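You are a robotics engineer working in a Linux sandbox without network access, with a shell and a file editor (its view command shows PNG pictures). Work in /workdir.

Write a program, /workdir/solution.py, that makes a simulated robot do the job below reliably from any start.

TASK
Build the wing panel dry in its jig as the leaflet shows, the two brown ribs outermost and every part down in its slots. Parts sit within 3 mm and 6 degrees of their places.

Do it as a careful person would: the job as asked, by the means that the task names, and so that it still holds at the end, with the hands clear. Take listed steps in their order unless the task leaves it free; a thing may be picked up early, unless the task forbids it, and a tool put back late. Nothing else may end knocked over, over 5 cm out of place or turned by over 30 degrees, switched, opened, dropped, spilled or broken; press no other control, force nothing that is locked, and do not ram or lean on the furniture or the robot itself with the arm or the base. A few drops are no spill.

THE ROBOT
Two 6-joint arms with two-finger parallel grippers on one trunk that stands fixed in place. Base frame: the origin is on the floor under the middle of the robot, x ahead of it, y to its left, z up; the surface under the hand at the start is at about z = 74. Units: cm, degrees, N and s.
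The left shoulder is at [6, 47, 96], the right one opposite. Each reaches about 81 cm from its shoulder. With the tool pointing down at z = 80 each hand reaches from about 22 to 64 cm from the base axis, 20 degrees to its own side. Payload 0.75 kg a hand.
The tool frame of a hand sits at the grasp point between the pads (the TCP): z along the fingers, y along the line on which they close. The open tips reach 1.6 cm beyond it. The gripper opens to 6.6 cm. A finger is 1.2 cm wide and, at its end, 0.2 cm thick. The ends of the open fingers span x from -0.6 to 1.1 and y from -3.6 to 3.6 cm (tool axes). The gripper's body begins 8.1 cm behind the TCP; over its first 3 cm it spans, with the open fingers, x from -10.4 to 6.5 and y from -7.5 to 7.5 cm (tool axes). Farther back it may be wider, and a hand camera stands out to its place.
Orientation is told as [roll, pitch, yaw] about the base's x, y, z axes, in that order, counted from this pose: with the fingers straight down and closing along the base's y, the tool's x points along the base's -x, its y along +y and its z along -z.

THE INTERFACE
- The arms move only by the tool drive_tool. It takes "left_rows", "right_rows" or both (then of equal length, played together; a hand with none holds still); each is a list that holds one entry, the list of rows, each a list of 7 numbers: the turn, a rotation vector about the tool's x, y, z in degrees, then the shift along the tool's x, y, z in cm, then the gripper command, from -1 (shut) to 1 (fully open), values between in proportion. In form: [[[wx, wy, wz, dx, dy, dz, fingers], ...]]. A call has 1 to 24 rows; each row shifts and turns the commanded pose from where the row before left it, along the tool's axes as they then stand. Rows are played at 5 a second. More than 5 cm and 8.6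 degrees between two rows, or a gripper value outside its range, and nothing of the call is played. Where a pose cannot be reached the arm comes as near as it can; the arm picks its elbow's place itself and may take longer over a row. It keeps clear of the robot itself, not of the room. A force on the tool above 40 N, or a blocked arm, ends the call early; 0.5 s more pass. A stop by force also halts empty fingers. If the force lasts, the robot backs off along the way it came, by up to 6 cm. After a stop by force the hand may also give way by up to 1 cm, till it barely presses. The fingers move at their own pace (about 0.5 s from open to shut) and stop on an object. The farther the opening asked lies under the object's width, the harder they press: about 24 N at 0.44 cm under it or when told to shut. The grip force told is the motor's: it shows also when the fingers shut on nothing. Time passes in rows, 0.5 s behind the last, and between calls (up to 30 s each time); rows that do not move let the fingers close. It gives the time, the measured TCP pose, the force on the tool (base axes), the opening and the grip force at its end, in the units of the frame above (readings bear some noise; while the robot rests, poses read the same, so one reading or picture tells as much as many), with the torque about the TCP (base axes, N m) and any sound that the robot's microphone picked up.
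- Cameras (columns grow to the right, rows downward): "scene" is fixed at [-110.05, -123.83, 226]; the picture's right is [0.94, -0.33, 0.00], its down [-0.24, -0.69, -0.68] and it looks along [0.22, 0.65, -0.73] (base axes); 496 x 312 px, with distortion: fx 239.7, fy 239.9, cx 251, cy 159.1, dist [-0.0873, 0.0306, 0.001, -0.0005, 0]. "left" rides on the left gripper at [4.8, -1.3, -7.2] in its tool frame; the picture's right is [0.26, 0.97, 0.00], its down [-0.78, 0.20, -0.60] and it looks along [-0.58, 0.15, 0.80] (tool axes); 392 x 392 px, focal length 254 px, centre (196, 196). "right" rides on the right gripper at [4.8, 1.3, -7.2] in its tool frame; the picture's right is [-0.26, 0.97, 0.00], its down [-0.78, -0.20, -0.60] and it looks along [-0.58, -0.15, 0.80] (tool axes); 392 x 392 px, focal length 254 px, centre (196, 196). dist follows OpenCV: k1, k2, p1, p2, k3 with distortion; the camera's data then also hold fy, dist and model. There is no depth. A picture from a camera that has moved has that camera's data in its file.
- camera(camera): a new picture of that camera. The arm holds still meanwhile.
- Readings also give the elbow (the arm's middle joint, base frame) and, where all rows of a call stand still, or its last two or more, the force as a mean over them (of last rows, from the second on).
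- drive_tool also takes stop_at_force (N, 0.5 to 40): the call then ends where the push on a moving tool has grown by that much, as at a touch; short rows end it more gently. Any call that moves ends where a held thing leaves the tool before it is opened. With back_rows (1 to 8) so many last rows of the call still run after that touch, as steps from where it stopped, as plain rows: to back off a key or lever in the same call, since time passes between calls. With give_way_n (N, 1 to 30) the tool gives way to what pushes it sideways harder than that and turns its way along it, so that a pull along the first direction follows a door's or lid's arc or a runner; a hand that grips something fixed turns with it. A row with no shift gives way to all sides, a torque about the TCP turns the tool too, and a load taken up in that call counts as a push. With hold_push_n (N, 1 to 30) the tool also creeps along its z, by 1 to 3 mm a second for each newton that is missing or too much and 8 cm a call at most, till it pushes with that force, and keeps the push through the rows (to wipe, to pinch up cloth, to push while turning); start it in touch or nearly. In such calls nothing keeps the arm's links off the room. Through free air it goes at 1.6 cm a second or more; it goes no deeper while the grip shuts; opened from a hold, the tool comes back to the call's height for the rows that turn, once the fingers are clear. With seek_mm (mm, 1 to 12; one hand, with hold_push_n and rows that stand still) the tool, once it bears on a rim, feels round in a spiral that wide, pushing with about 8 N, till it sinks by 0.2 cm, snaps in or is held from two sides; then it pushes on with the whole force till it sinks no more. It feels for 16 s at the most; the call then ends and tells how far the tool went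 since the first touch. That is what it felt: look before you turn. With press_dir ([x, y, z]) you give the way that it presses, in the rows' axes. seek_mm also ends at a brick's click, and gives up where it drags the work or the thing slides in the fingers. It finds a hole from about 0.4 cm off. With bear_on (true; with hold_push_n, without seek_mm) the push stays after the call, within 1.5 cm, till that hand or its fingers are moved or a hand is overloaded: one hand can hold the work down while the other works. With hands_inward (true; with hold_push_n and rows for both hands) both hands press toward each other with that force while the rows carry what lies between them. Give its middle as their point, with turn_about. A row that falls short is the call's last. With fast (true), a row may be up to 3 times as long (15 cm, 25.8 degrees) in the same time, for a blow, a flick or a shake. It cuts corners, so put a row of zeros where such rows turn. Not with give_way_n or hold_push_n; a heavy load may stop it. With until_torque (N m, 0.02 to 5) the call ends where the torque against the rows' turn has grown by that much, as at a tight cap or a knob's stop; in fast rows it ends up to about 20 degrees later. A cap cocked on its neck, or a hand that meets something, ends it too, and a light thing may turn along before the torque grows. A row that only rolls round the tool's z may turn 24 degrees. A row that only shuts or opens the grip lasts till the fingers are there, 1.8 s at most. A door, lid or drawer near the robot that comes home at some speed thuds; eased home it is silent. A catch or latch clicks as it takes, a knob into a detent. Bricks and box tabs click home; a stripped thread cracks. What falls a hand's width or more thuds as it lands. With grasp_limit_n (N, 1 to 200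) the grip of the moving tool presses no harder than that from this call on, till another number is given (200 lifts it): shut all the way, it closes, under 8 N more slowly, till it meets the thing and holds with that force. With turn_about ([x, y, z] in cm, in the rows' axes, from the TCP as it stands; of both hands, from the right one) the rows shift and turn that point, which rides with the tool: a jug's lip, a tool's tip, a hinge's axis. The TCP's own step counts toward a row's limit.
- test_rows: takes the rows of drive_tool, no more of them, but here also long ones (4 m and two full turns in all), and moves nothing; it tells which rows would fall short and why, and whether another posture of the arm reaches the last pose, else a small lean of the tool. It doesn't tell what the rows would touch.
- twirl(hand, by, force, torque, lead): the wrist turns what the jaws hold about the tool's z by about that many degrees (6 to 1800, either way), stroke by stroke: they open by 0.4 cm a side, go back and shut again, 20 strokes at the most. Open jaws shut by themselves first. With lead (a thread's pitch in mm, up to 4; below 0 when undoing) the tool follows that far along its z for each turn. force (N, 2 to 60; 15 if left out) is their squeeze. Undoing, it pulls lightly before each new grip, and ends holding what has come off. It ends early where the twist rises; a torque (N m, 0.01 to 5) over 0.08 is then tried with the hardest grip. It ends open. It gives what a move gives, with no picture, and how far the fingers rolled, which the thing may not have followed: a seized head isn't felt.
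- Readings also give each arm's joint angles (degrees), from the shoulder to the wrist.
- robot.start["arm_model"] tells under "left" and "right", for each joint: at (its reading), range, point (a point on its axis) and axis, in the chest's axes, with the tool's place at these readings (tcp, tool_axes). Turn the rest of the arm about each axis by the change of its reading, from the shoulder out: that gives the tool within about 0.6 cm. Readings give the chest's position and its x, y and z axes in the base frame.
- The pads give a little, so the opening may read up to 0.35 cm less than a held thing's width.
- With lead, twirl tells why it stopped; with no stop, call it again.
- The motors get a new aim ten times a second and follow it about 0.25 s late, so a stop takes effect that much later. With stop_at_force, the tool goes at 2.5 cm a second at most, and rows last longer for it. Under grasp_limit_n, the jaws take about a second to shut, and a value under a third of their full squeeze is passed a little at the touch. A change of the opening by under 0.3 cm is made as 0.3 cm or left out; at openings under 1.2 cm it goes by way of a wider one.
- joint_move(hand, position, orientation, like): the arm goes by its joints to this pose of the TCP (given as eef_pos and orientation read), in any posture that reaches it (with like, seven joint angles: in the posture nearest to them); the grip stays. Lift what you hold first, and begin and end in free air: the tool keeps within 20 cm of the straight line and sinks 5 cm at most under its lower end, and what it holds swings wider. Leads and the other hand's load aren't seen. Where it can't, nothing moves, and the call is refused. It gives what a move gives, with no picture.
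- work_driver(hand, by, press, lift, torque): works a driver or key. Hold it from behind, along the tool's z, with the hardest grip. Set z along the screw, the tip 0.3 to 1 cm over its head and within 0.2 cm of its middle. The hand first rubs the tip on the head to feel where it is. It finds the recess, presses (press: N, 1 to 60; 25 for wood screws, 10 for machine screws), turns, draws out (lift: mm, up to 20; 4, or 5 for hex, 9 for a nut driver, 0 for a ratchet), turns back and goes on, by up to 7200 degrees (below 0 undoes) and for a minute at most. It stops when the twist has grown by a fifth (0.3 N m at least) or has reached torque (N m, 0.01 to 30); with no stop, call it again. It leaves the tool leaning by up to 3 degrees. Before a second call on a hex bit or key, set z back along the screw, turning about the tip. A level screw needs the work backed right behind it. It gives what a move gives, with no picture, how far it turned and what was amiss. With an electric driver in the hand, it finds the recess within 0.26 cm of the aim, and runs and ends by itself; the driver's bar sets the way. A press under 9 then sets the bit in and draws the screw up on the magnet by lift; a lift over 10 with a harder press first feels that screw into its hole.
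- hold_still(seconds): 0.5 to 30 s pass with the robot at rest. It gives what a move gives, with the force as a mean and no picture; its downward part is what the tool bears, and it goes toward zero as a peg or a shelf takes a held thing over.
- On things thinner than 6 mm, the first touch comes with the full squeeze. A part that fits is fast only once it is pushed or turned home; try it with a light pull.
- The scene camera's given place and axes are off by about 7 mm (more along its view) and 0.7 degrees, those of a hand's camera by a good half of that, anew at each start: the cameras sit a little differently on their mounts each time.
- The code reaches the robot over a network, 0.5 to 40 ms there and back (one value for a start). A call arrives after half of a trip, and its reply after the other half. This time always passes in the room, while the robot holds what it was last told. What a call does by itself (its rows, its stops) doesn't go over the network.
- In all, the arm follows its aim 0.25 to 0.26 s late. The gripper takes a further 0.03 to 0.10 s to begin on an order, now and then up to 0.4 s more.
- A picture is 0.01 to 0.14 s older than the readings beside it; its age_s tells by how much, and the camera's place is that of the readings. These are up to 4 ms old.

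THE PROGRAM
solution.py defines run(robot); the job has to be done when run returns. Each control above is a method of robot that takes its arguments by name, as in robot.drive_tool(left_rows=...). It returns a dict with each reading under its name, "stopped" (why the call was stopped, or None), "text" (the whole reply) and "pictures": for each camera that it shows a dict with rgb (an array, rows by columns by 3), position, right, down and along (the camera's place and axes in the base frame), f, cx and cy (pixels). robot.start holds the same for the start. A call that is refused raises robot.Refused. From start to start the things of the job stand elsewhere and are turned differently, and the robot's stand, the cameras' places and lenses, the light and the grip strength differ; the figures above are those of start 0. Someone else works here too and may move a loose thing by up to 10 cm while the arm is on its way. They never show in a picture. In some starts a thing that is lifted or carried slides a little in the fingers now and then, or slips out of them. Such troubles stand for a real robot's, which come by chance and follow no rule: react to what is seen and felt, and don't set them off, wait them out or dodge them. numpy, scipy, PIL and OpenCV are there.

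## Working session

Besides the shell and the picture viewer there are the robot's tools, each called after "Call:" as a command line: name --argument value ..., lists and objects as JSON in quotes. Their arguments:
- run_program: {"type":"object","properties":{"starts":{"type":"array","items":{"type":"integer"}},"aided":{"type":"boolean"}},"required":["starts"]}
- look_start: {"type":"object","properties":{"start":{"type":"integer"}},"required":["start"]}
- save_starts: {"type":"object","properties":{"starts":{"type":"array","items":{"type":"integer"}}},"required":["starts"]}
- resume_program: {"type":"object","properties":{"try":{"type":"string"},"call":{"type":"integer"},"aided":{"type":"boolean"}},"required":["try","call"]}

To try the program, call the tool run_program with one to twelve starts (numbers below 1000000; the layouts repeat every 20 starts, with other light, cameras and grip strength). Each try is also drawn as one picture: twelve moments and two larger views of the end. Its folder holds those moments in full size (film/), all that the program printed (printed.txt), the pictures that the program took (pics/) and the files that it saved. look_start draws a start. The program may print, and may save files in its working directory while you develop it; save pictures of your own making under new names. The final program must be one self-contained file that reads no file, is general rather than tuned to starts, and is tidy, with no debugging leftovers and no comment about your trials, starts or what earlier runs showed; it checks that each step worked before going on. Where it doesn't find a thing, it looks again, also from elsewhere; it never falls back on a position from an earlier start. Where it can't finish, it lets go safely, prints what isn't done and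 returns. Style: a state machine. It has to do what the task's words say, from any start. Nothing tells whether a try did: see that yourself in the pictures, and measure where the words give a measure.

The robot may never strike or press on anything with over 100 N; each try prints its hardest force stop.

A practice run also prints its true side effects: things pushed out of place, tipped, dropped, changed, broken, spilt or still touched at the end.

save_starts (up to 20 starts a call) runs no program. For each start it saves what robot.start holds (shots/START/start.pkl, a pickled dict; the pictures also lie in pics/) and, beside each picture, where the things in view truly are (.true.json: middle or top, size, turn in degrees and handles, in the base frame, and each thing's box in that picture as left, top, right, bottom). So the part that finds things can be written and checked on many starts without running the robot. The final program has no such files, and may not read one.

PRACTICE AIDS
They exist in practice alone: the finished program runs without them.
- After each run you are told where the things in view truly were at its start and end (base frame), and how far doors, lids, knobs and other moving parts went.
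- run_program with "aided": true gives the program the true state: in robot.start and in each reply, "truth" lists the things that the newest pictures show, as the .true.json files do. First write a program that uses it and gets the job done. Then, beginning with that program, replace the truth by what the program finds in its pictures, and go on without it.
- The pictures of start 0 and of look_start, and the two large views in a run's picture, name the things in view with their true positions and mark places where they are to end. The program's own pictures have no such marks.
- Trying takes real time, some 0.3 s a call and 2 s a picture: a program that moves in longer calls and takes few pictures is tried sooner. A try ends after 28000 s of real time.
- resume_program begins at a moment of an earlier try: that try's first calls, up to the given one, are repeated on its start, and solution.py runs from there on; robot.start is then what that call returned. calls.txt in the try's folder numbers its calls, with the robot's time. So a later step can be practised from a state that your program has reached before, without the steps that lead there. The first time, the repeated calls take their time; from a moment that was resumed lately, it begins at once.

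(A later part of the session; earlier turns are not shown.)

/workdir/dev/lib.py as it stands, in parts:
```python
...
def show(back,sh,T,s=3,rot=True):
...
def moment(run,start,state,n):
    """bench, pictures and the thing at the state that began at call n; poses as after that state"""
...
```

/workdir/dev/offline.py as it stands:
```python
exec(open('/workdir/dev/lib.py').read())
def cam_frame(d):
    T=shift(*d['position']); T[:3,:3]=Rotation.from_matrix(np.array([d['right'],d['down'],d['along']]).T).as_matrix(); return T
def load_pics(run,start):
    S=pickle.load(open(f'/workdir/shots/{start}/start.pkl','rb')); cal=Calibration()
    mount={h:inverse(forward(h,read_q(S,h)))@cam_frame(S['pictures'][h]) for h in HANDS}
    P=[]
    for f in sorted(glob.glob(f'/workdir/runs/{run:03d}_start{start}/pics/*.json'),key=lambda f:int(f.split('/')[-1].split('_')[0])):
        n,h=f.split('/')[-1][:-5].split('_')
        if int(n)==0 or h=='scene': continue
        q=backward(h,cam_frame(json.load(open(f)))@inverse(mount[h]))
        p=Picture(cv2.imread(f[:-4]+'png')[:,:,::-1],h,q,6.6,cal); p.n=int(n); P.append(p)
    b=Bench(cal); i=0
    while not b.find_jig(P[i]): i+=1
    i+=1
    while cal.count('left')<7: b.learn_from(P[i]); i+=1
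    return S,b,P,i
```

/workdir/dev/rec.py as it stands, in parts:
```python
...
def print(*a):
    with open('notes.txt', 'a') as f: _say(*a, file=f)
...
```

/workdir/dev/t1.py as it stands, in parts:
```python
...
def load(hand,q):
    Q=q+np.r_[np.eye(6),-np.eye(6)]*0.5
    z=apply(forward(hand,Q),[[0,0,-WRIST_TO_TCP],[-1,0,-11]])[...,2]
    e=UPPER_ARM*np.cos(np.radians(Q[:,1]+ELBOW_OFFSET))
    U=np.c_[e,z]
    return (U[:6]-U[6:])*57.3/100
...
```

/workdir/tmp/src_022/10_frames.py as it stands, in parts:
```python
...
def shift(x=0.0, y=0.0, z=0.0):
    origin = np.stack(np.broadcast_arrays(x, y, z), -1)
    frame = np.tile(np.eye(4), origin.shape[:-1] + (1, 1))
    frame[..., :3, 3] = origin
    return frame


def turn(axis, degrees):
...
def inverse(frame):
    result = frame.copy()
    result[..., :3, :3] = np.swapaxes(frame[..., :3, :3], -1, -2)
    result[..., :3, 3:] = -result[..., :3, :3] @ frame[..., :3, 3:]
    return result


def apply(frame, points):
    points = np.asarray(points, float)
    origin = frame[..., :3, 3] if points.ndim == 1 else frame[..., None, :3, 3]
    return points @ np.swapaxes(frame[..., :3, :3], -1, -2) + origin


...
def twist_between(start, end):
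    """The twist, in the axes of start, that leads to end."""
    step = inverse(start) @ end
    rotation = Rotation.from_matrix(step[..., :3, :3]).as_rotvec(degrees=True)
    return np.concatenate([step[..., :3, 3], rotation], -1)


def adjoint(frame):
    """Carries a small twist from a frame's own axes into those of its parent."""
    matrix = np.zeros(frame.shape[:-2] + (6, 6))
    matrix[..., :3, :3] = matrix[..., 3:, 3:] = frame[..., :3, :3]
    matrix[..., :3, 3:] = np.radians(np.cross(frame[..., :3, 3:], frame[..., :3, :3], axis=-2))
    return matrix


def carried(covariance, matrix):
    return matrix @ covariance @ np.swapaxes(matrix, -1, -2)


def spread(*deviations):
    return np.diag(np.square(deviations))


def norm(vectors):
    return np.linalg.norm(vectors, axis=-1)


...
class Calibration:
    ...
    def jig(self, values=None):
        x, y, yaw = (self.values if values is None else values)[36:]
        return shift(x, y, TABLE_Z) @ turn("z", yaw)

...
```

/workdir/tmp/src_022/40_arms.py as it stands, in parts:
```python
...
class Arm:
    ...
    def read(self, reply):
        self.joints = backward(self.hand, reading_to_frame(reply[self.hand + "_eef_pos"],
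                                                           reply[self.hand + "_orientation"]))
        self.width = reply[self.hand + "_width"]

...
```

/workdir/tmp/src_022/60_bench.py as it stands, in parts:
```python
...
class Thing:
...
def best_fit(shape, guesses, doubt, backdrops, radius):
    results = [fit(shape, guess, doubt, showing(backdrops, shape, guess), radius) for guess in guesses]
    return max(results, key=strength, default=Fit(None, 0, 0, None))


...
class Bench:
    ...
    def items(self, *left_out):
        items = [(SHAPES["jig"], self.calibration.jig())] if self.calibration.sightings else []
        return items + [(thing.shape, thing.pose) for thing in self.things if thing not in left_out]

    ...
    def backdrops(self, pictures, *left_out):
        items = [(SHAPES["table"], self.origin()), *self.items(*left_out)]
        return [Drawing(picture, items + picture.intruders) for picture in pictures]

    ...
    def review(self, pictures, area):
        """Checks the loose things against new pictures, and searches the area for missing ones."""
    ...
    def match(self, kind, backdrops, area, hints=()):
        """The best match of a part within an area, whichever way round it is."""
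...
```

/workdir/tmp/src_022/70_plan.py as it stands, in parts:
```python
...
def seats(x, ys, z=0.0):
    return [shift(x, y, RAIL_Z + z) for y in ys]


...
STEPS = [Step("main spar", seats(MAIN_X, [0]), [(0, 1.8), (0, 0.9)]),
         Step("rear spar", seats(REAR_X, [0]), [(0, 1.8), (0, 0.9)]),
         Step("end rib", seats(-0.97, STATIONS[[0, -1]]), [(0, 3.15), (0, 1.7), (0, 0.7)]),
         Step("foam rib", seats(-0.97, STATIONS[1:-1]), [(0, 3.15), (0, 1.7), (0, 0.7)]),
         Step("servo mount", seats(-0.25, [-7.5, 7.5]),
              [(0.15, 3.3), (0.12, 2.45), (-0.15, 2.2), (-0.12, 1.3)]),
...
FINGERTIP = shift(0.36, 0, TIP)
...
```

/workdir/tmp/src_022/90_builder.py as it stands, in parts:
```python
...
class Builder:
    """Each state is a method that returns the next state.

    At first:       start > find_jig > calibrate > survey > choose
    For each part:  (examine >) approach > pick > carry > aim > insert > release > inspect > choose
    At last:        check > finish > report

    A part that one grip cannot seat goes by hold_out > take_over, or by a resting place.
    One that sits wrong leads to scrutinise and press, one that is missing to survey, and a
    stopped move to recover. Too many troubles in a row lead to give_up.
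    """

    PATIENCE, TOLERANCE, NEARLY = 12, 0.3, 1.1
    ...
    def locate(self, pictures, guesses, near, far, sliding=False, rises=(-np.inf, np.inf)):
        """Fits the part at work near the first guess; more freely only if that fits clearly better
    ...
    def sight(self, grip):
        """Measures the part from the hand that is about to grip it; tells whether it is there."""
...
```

View /workdir/tmp/a.png

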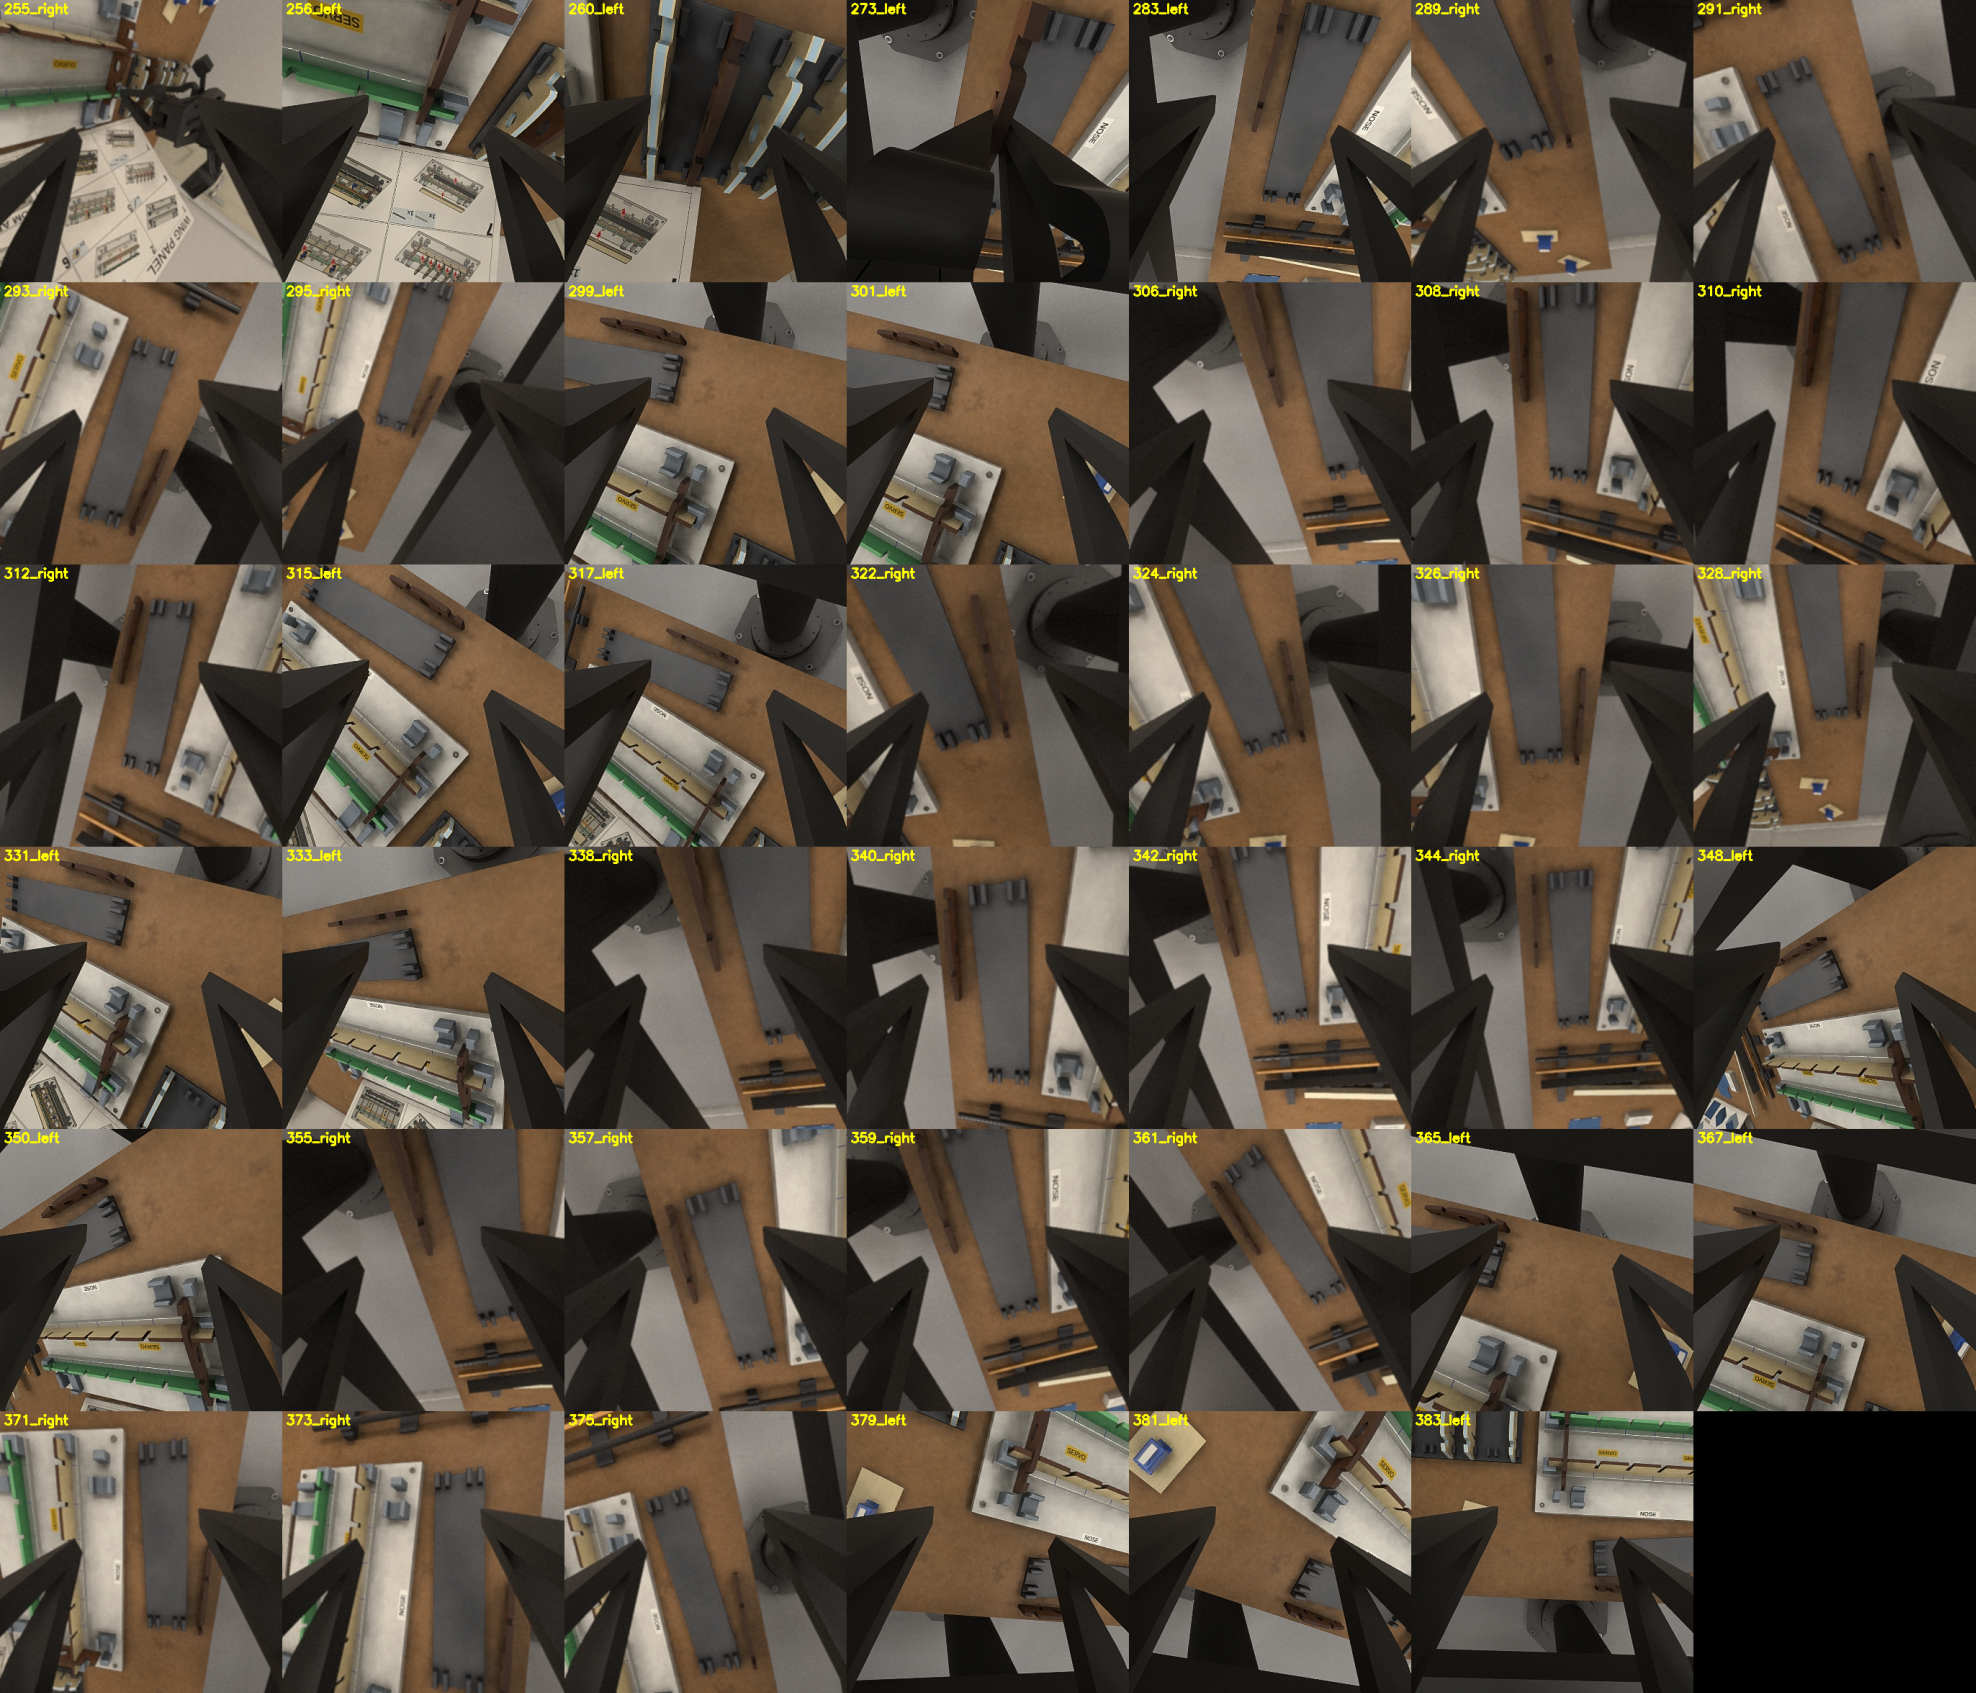

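```bash
cd /workdir && cat > tmp/t2.py <<'EOF'
exec(open('/workdir/dev/offline.py').read())
S,b,P,i=load_pics(22,124)
print(b.calibration.values[36:], [p.n for p in P[i:i+12]])
J=b.calibration.jig()
pics=[p for p in P if 57<=p.n<=82]
b.review(pics,b.area())
print([(t.kind,t.middle) for t in b.things])
b.things=[t for t in b.things if t.kind not in('main spar','rear spar','end rib')]
for st in STEPS[:2]:
    for s in st.seats: t=Thing(st.kind,J@s); t.seat=s; b.things.append(t)
t=Thing('end rib',J@STEPS[2].seats[1]); t.seat=STEPS[2].seats[1]; b.things.append(t)
Q=[p for p in P if 291<=p.n<=301]
area=np.clip(np.array([29,0])+[[-13],[13]],*b.area())
r=b.match('end rib',b.backdrops(Q),area); print(r.score,r.count,r.pose)
t=Thing('end rib',r.pose); b.things.append(t)
pickle.dump((S,b,P),open('/workdir/tmp/c124.pkl','wb'))
ims=[]
for p in P:
    if 283<=p.n<=488:
        B=b.backdrops([p],t)
        r=max((best_fit(t.shape,[t.pose],spread(0.25,0.25,0.15,1,1,1),B,rad) for rad in (0,18)),key=lambda r:r.score)
        if r.count:
            print(p.n,p.hand,round(r.score,2),r.count,twist_between(t.pose,r.pose))
            if p.n in (283,289,306,322,338,355,299): ims.append(show(B[0],t.shape,r.pose,4))
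w=max(i.shape[1] for i in ims); cv2.imwrite('/workdir/tmp/a.png',np.vstack([np.pad(i,((0,4),(0,w-i.shape[1]),(0,0))) for i in ims]))
EOF
time python3 tmp/t2.py
```

```text
[51.28 -4.2  -0.63] [57, 60, 62, 65, 69, 74, 76, 80, 82, 87, 89, 92]
[('main spar', array([36.11, -8.36, 75.98])), ('rear spar', array([32.11, -8.68, 75.46])), ('spar holder', array([34.06, -8.53, 74.81])), ('foam rib', array([55.51, 19.49, 76.11])), ('end rib', array([55.51, 23.02, 76.15])), ('foam rib', array([55.55, 26.5 , 76.12])), ('foam rib', array([55.58, 30.  , 76.12])), ('end rib', array([55.59, 33.48, 76.08])), ('foam rib', array([55.6 , 36.99, 76.12])), ('foam rib', array([55.62, 40.48, 76.13])), ('rib holder', array([55.69, 30.01, 74.74])), ('carbon tube', array([ 42.9 , -30.24,  75.76])), ('stringer', array([ 42.91, -34.23,  75.7 ])), ('leading edge', array([ 42.92, -38.96,  76.43])), ('strip holder', array([ 42.91, -38.46,  74.85])), ('trailing edge', array([ 51.61, -45.39,  75.96])), ('servo mount', array([34.16, 39.71, 75.51])), ('servo mount', array([38.23, 26.12, 75.54]))]
0.359748486264596 370 [[-0.01  1.    0.   27.84]
 [-1.   -0.01  0.   -2.26]
 [ 0.   -0.    1.   73.98]
 [ 0.    0.    0.    1.  ]]
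283 left 0.3 164 [-0.04  0.02  0.03  0.65  0.16 -0.13]
289 right 0.21 190 [-0.02  0.04  0.02  1.54  0.31 -0.13]
291 right 0.23 132 [-0.02 -0.06 -0.02 -0.77  0.06  0.09]
293 right 0.39 123 [ 0.01  0.04 -0.01 -0.08 -0.13  0.02]
295 right 0.25 78 [ 0.03  0.03  0.01  0.64  0.06 -0.19]
299 left 0.55 116 [ 0.01  0.    0.01  0.26 -0.06 -0.02]
301 left 0.54 107 [-0.   -0.    0.02  0.23  0.01 -0.01]
306 right 0.21 156 [-0.04 -0.04 -0.04  0.1   0.4  -0.14]
308 right 0.39 157 [-0.01 -0.   -0.03  0.43  0.09  0.01]
310 right 0.4 139 [-0.03 -0.01 -0.    0.45  0.04 -0.05]
312 right 0.41 118 [-0.04  0.01 -0.02  0.12 -0.09 -0.01]
315 left 0.53 113 [-0.    0.    0.    0.33  0.08  0.  ]
317 left 0.35 101 [-0.01 -0.08 -0.04 -1.16  0.18  0.05]
322 right 0.21 182 [-0.04  0.05 -0.02  1.6  -0.06 -0.09]
324 right 0.22 129 [-0.02 -0.05 -0.02 -0.73  0.13  0.06]
326 right 0.29 123 [ 0.    0.01 -0.06  0.04 -0.15 -0.04]
328 right 0.31 93 [-0.01  0.01 -0.03  0.15 -0.1  -0.08]
331 left 0.41 102 [-0.05 -0.03 -0.01  0.1  -0.1   0.06]
333 left 0.47 72 [-0.04 -0.05  0.    0.04 -0.21 -0.05]
338 right 0.21 160 [-0.08 -0.04 -0.   -0.07  0.11 -0.14]
340 right 0.38 149 [-0.07 -0.01 -0.03  0.49  0.07 -0.13]
342 right 0.31 139 [-0.04  0.01  0.01  0.41  0.02 -0.06]
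344 right 0.25 70 [-0.06 -0.01 -0.02  0.28  0.08 -0.04]
348 left 0.45 55 [0.01 0.01 0.01 0.13 0.03 0.04]
350 left 0.57 102 [-0.01 -0.02  0.02  0.28  0.11 -0.03]
355 right 0.19 165 [-0.1  -0.05 -0.02 -0.14 -0.11 -0.08]
357 right 0.25 127 [-0.08 -0.05 -0.03 -0.06  0.06 -0.08]
359 right 0.23 164 [-0.07 -0.04  0.01 -0.4  -0.05  0.03]
361 right 0.36 108 [-0.06  0.    0.   -0.19 -0.07 -0.09]
365 left 0.58 75 [ 0.01 -0.03  0.03  0.07  0.1   0.  ]
367 left 0.45 86 [-0.04 -0.03 -0.01  0.09  0.09  0.01]
371 right 0.3 100 [ 0.04  0.04  0.02  0.06  0.15 -0.14]
373 right 0.2 117 [ 0.03 -0.03 -0.01 -0.82 -0.11  0.08]
375 right 0.28 130 [ 0.    0.02  0.    0.57  0.21 -0.17]
379 left 0.5 54 [-0.03 -0.01 -0.01  0.    0.2   0.04]
381 left 0.57 89 [ 0.01 -0.03  0.05  0.01 -0.27  0.19]
383 left 0.41 25 [ 0.04 -0.02  0.01  0.11  0.13  0.07]
389 right 0.37 194 [-0.04 -0.03  0.01 -0.17  0.37 -0.  ]
391 right 0.33 153 [-0.04 -0.03 -0.03  0.09  0.35  0.  ]
393 right 0.25 177 [-0.06 -0.02 -0.01 -0.23 -0.22 -0.01]
395 right 0.21 162 [-0.02 -0.06 -0.03 -0.23  0.37 -0.18]
397 right 0.39 136 [-0.06 -0.04 -0.03  0.09 -0.07 -0.06]
399 right 0.37 166 [-0.06  0.   -0.    0.14  0.16 -0.06]
401 right 0.38 111 [-0.07  0.03 -0.02 -0.   -0.09 -0.1 ]
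406 left 0.56 121 [-0.04  0.    0.02  0.15  0.37 -0.05]
408 left 0.48 111 [-0.03 -0.06 -0.    0.31  0.1  -0.03]
413 right 0.41 170 [-0.05  0.03  0.01  0.45  0.05 -0.05]
415 right 0.22 183 [-0.05 -0.05  0.    0.34 -0.41 -0.17]
417 right 0.35 175 [-0.05 -0.02  0.    0.42 -0.08 -0.04]
419 right 0.24 131 [-0.01 -0.07  0.03 -0.97 -0.   -0.22]
421 right 0.26 155 [-0.   -0.04  0.01  0.05  0.5  -0.05]
423 right 0.29 106 [ 0.03 -0.05  0.    0.3   0.09 -0.05]
427 left 0.55 102 [-0.01  0.02  0.01  0.24  0.07  0.01]
429 left 0.54 113 [-0.04 -0.01  0.03  0.25 -0.01  0.  ]
433 right 0.2 185 [-0.01  0.    0.02  0.71  0.39 -0.02]
435 right 0.2 173 [-0.04  0.05  0.01  1.55  0.1  -0.15]
437 right 0.2 192 [ 0.01  0.01 -0.03  1.12  0.11 -0.2 ]
440 right 0.36 126 [-0.05  0.03 -0.02  0.63 -0.09 -0.17]
442 right 0.21 102 [-0.11 -0.02 -0.03 -0.28 -0.05 -0.02]
444 right 0.27 130 [-0.01 -0.04 -0.05  0.2   0.06  0.02]
448 left 0.34 91 [ 0.09 -0.01  0.03 -0.31  0.    0.15]
450 left 0.33 94 [ 0.04 -0.11 -0.01 -1.16  0.03 -0.05]
453 right 0.43 115 [ 0.04  0.04 -0.05 -0.37 -0.13  0.  ]
455 right 0.39 111 [ 0.01  0.03  0.01 -0.13  0.04 -0.01]
458 right 0.34 83 [ 0.06  0.02 -0.03 -0.19 -0.01 -0.1 ]
461 left 0.42 109 [-0.04  0.01 -0.01 -0.01 -0.03 -0.02]
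463 left 0.54 113 [-0.02 -0.03  0.    0.18  0.3  -0.06]
465 left 0.5 90 [-0.04  0.03 -0.01  0.25  0.12 -0.07]
469 right 0.22 196 [-0.04 -0.04 -0.01 -0.51  0.19  0.1 ]
472 right 0.27 162 [-0.02 -0.03 -0.01  0.6   0.42 -0.14]
474 right 0.42 200 [-0.05 -0.01 -0.04  0.5   0.16 -0.03]
476 right 0.24 166 [-0.02  0.05 -0.04  1.14 -0.09 -0.26]
485 right 0.03 59 [ 0.04 -0.11  0.04 -0.04 -0.3  -0.12]
real	1m23.597s
user	1m40.162s
sys	0m3.837s
```

View /workdir/tmp/a.png

```text
read_image /workdir/tmp/a.png failed: ret.returncode=1, ret.stderr=b'convert: the picture is 880x4240 pixels; each side may be at most 4096\n'
```

```bash
cd /workdir && python3 -c "
import cv2,numpy as np; im=cv2.imread('/workdir/tmp/a.png'); h=im.shape[0]//2; cv2.imwrite('/workdir/tmp/a.png',cv2.resize(np.hstack([im[:h],im[h:2*h]]),None,fx=0.85,fy=0.85,interpolation=cv2.INTER_AREA))"
```

```text
(no output)
```

View /workdir/tmp/a.png

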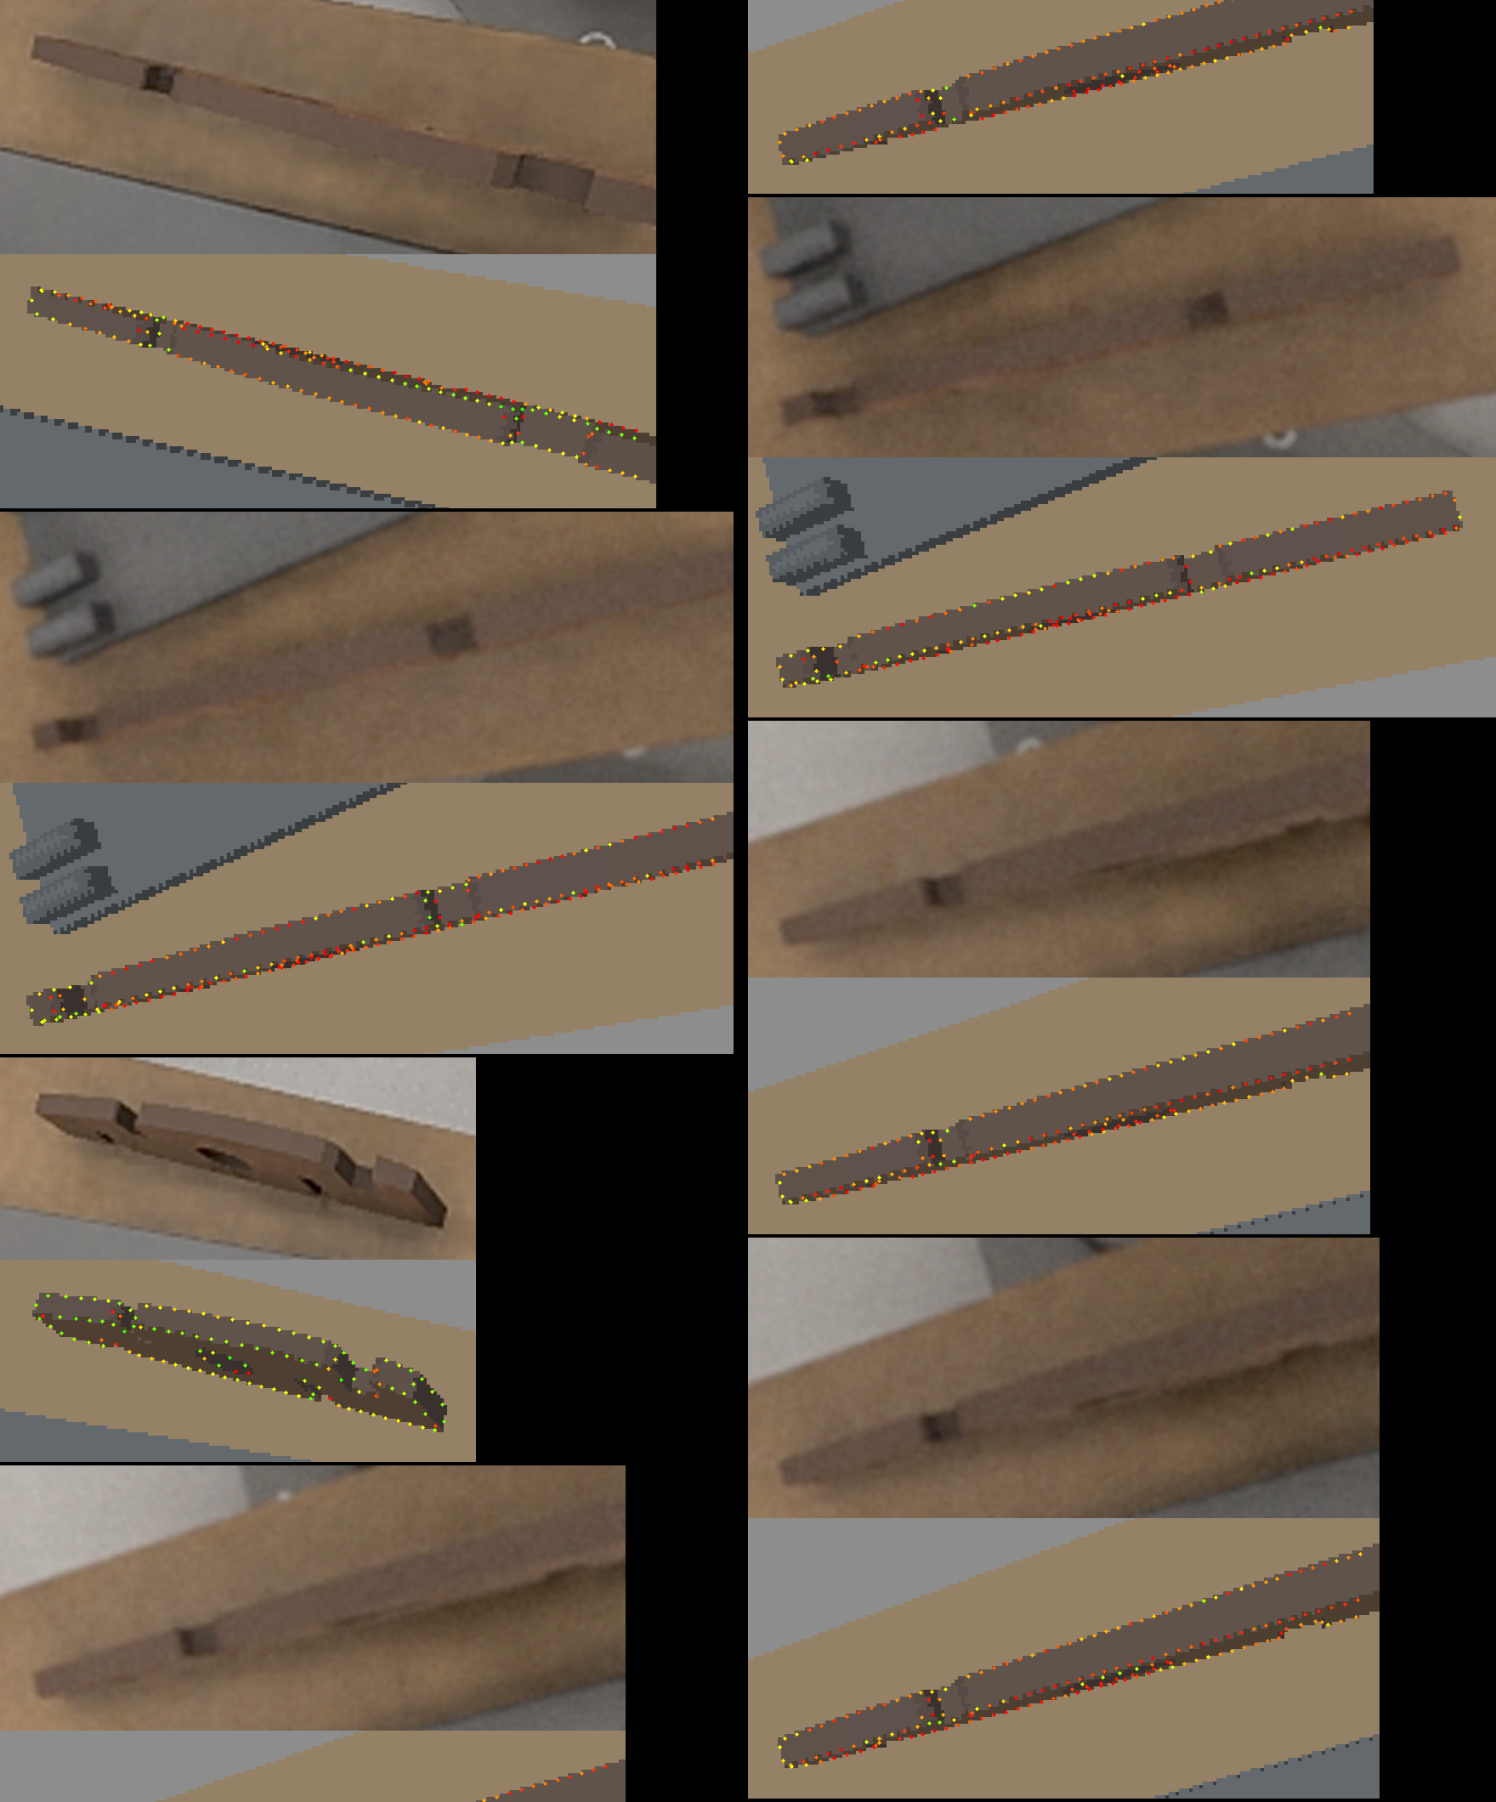

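```bash
cd /workdir && cat > dev/t_sight.py <<'EOF'
exec(open('/workdir/dev/lib.py').read())
import functools
rd=functools.lru_cache(1)(rd)
rng=np.random.default_rng(0)
for start in map(int,sys.argv[1:]):
    run=20 if start<112 else 21
    S=pickle.load(open(f'/workdir/runs/{run:03d}_start{start}/snaps.pkl','rb'))
    for j,s in enumerate(S):
        if s['state']!='approach' or S[j+1]['state']!='pick': continue
        b,P,th,s=moment(run,start,'approach',s['n']); p=P[-1]; p.opening=6.6
        before=s['things'][s['index']][1]; true=th.pose
        tool=b.calibration.tool(p.hand,p.joints); tip=apply(inverse(true)@tool,FINGERTIP[:3,3]); tip[2]=1
        B=object.__new__(Builder); B.bench=b; B.thing=th
        fr=inverse(true)@tool; fr[:3,3]=tip; to=adjoint(fr)
        def go(pose):
            th.pose=pose
            r=B.locate([p],[pose],(carried(spread(0.25,0.25,0.15,1,1,1),to),18),(carried(spread(0.6,0.6,0.2,3,2,3),to),36))
            return (round(float(r.score),2),r.count,round(float(norm(apply(r.pose,tip)-apply(pose,tip))),2) if r.count else 9)
        a=rng.uniform(0,6.28); d=rng.uniform(2,5)
        print('ROW',start,repr(th.kind),go(before),go(shift(d*np.cos(a),d*np.sin(a))@true@turn('z',rng.uniform(-20,20))),sep=';')
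EOF
time dev/par dev/t_sight.py $(seq 100 123) > tmp/sight.txt; grep -v ROW tmp/sight.txt | head; python3 - <<'EOF'
import numpy as np,collections
R=collections.defaultdict(list)
for l in open('/workdir/tmp/sight.txt'):
    if l.startswith('ROW'):
        _,s,k,a,b=l.strip().split(';'); R[k].append((*eval(a),*eval(b)))
for k,v in R.items():
    v=np.array(v); print(k,len(v),'true score min/5%/med',np.percentile(v[:,0],[0,5,50]).round(2),'dev 50/90/max',np.percentile(v[:,2],[50,90,100]).round(2),'| null 50/90/max',np.percentile(v[:,3],[50,90,100]).round(2),'null>0.16 & dev<0.4:',((v[:,3]>0.16)&(v[:,5]<0.4)&(v[:,4]>30)).sum(),'null>0.3',((v[:,3]>0.3)&(v[:,4]>30)).sum())
EOF
```

```text
'main spar' 24 true score min/5%/med [0.58 0.62 0.73] dev 50/90/max [0.04 0.08 1.07] | null 50/90/max [0.07 0.51 0.58] null>0.16 & dev<0.4: 0 null>0.3 7
'rear spar' 24 true score min/5%/med [0.48 0.5  0.6 ] dev 50/90/max [0.04 0.08 0.2 ] | null 50/90/max [0.37 0.48 0.59] null>0.16 & dev<0.4: 2 null>0.3 16
'end rib' 73 true score min/5%/med [0.31 0.33 0.45] dev 50/90/max [0.09 0.16 0.26] | null 50/90/max [0.2  0.33 0.44] null>0.16 & dev<0.4: 6 null>0.3 14
'foam rib' 210 true score min/5%/med [0.34 0.38 0.49] dev 50/90/max [0.11 0.21 0.64] | null 50/90/max [0.13 0.39 0.58] null>0.16 & dev<0.4: 9 null>0.3 53
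'servo mount' 77 true score min/5%/med [0.5  0.54 0.64] dev 50/90/max [0.06 0.12 0.18] | null 50/90/max [0.05 0.21 0.52] null>0.16 & dev<0.4: 1 null>0.3 2
'carbon tube' 32 true score min/5%/med [0.33 0.35 0.44] dev 50/90/max [0.04 0.22 0.52] | null 50/90/max [0.08 0.38 0.46] null>0.16 & dev<0.4: 3 null>0.3 7
'stringer' 25 true score min/5%/med [0.43 0.5  0.59] dev 50/90/max [0.04 0.1  0.59] | null 50/90/max [0.05 0.65 0.66] null>0.16 & dev<0.4: 3 null>0.3 8
'leading edge' 42 true score min/5%/med [0.5  0.53 0.6 ] dev 50/90/max [0.05 0.11 0.2 ] | null 50/90/max [0.11 0.57 0.74] null>0.16 & dev<0.4: 3 null>0.3 19
'trailing edge' 30 true score min/5%/med [0.62 0.8  0.9 ] dev 50/90/max [0.04 0.12 0.15] | null 50/90/max [0.18 0.78 0.82] null>0.16 & dev<0.4: 3 null>0.3 14
real	2m56.941s
user	5m21.984s
sys	0m21.626s
```

```bash
cd /workdir && python3 - <<'EOF'
import json,glob
for k in list(range(20))+[124,126]:
    seen={}
    for f in glob.glob(f'shots/{k}/pics/*.true.json'):
        d=json.load(open(f)); d=d if isinstance(d,list) else d.get('things',d.get('truth'))
        for t in d:
            if 'wing panel leaflet' in t['name'] or 'jig' in t['name']: seen[t['name']]={a:b for a,b in t.items() if a not in('name','box')}
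    print(k,seen)
EOF
cat dev/t_leaf.py | head -30
```

```text
0 {}
1 {}
2 {}
3 {}
4 {}
5 {}
6 {}
7 {}
8 {}
9 {}
10 {}
11 {'wing panel leaflet': {'centre': [73.2, -13.8, 87.3], 'size': [42.0, 19.3, 26.5], 'yaw': -91.0, 'tilt': 0, 'foot_top_z': [74.0, 100.5]}}
12 {}
13 {}
14 {}
15 {}
16 {}
17 {}
18 {}
19 {}
124 {}
126 {}
from lib import *
ims=[]
for k in range(20):
    L,E=survey_run(k); cal=restore(E); P=pictures(L,cal)
    xs=np.arange(30,8,-0.2); ys=np.arange(42,-42,-0.2)
    X,Y=np.meshgrid(xs,ys,indexing='ij'); pts=apply(cal.jig(),np.stack([X,Y,0*X],-1).reshape(-1,3)).reshape(X.shape+(3,))
    acc=np.zeros(X.shape+(3,)); W=np.zeros(X.shape)
    for p in P:
        s=apply(inverse(p.camera),pts.reshape(-1,3)).reshape(pts.shape); px=project(s); ok=(np.abs(px-MIDDLE)<MIDDLE).all(-1)&(s[...,2]>1)
        ok&=sample(np.float32(p.hidden()),px)<0.1
        w=ok*((p.camera[2,3]-74)/norm(s))**4/norm(s)**2
        acc+=w[...,None]*sample(p.rgb,px); W+=w
    im=(acc/(W[...,None]+1e-12))[...,::-1].astype(np.uint8).copy()
    for x in (15,20): cv2.line(im,(0,int((30-x)*5)),(420,int((30-x)*5)),(0,0,255),1)
    for y in (-30,0,30): cv2.line(im,(int((42-y)*5),0),(int((42-y)*5),300),(0,255,0),1)
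    cv2.putText(im,f'{k} {cal.jig()[0,3]:.0f} {cal.jig()[1,3]:.0f}',(2,12),0,0.45,(0,255,255),1)
    ims.append(im)
ims.append(0*im)
cv2.imwrite('tmp/a.png',np.vstack([np.hstack(ims[i:i+3]) for i in range(0,21,3)]))
```

```bash
cd /workdir && python3 - <<'EOF'
import re,glob,collections,numpy as np
R=collections.defaultdict(list)
for f in sorted(glob.glob('runs/0[12]*_start*/notes.txt')):
    if int(f[5:8])<16: continue
    L=open(f).read().split('\n')
    for i,l in enumerate(L):
        m=re.match(r'\s+rest \[(.*?)\]',l)
        if m:
            p=np.array(m.group(1).split(),float); a=re.match(r'\s+located (.*?) ([\d.]+) (\d+)',L[i-1])
            nxt=[re.match(r'\s+located (.*?) ([\d.]+) (\d+)',x) for x in L[i+1:i+4]]; nxt=[x for x in nxt if x]
            if a: R[a.group(1),round(p[2],1)].append((float(a.group(2)),float(nxt[0].group(2)) if nxt else np.nan,*p[:2]))
for k in sorted(R):
    v=np.array(R[k]); print(k,len(v),'inspect',np.percentile(v[:,0],[0,25,50]).round(2),'next',np.nanpercentile(v[:,1],[0,25,50]).round(2),'x',np.percentile(v[:,2],[0,50,100]).round(0))
EOF
```

```text
('carbon tube', np.float64(75.3)) 1 inspect [0.4 0.4 0.4] next [0.45 0.45 0.45] x [42. 42. 42.]
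('end rib', np.float64(74.0)) 27 inspect [0.3  0.32 0.34] next [0.33 0.36 0.38] x [28. 32. 36.]
('end rib', np.float64(74.5)) 5 inspect [0.42 0.44 0.44] next [0.46 0.47 0.5 ] x [31. 32. 36.]
('end rib', np.float64(74.6)) 15 inspect [0.31 0.42 0.44] next [0.34 0.46 0.49] x [30. 32. 36.]
('end rib', np.float64(74.7)) 2 inspect [0.32 0.39 0.45] next [0.43 0.48 0.52] x [31. 32. 32.]
('foam rib', np.float64(74.0)) 123 inspect [0.35 0.43 0.47] next [0.35 0.42 0.46] x [28. 31. 38.]
('foam rib', np.float64(74.5)) 18 inspect [0.4  0.49 0.52] next [0.4  0.42 0.46] x [29. 31. 36.]
('foam rib', np.float64(74.6)) 37 inspect [0.18 0.41 0.48] next [0.11 0.45 0.47] x [29. 35. 39.]
('foam rib', np.float64(74.7)) 3 inspect [0.38 0.4  0.43] next [0.42 0.49 0.56] x [31. 31. 32.]
('leading edge', np.float64(74.0)) 2 inspect [0.58 0.6  0.62] next [0.56 0.59 0.62] x [31. 33. 35.]
('leading edge', np.float64(75.2)) 1 inspect [0.78 0.78 0.78] next [0.57 0.57 0.57] x [43. 43. 43.]
('leading edge', np.float64(75.3)) 24 inspect [0.51 0.53 0.58] next [0.35 0.58 0.6 ] x [43. 44. 52.]
('leading edge', np.float64(75.4)) 1 inspect [0.58 0.58 0.58] next [0.66 0.66 0.66] x [43. 43. 43.]
('rear spar', np.float64(74.0)) 1 inspect [0.57 0.57 0.57] next [0.49 0.49 0.49] x [32. 32. 32.]
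('servo mount', np.float64(74.0)) 27 inspect [0.59 0.63 0.65] next [0.53 0.57 0.61] x [28. 32. 43.]
('servo mount', np.float64(74.5)) 8 inspect [0.61 0.64 0.64] next [0.57 0.6  0.63] x [31. 33. 39.]
('servo mount', np.float64(74.6)) 21 inspect [0.54 0.6  0.66] next [0.52 0.61 0.64] x [30. 36. 39.]
('servo mount', np.float64(74.7)) 4 inspect [0.61 0.63 0.66] next [0.59 0.6  0.64] x [33. 34. 38.]
('stringer', np.float64(74.0)) 2 inspect [0.65 0.66 0.68] next [0.51 0.56 0.61] x [49. 49. 49.]
('trailing edge', np.float64(75.2)) 3 inspect [0.45 0.66 0.88] next [0.58 0.76 0.93] x [47. 47. 47.]
('trailing edge', np.float64(75.3)) 6 inspect [0.82 0.87 0.92] next [0.84 0.89 0.9 ] x [47. 47. 61.]
```

```bash
cd /workdir && ls && wc -l src/*.py solution.py && diff -r src tmp/src_022 && cmp solution.py tmp/final_022.py && echo same
```

```text
__pycache__
dev
explib.py
explib2.py
kin.py
mk
pics
plan1.py
plan2.py
plan3.py
runs
shots
solution.py
src
start0
tmp
tools.py
   228 src/10_frames.py
   266 src/20_shapes.py
   439 src/30_vision.py
   167 src/40_arms.py
   153 src/50_room.py
   306 src/60_bench.py
   290 src/70_plan.py
   600 src/90_builder.py
  2449 solution.py
  4898 total
same
```

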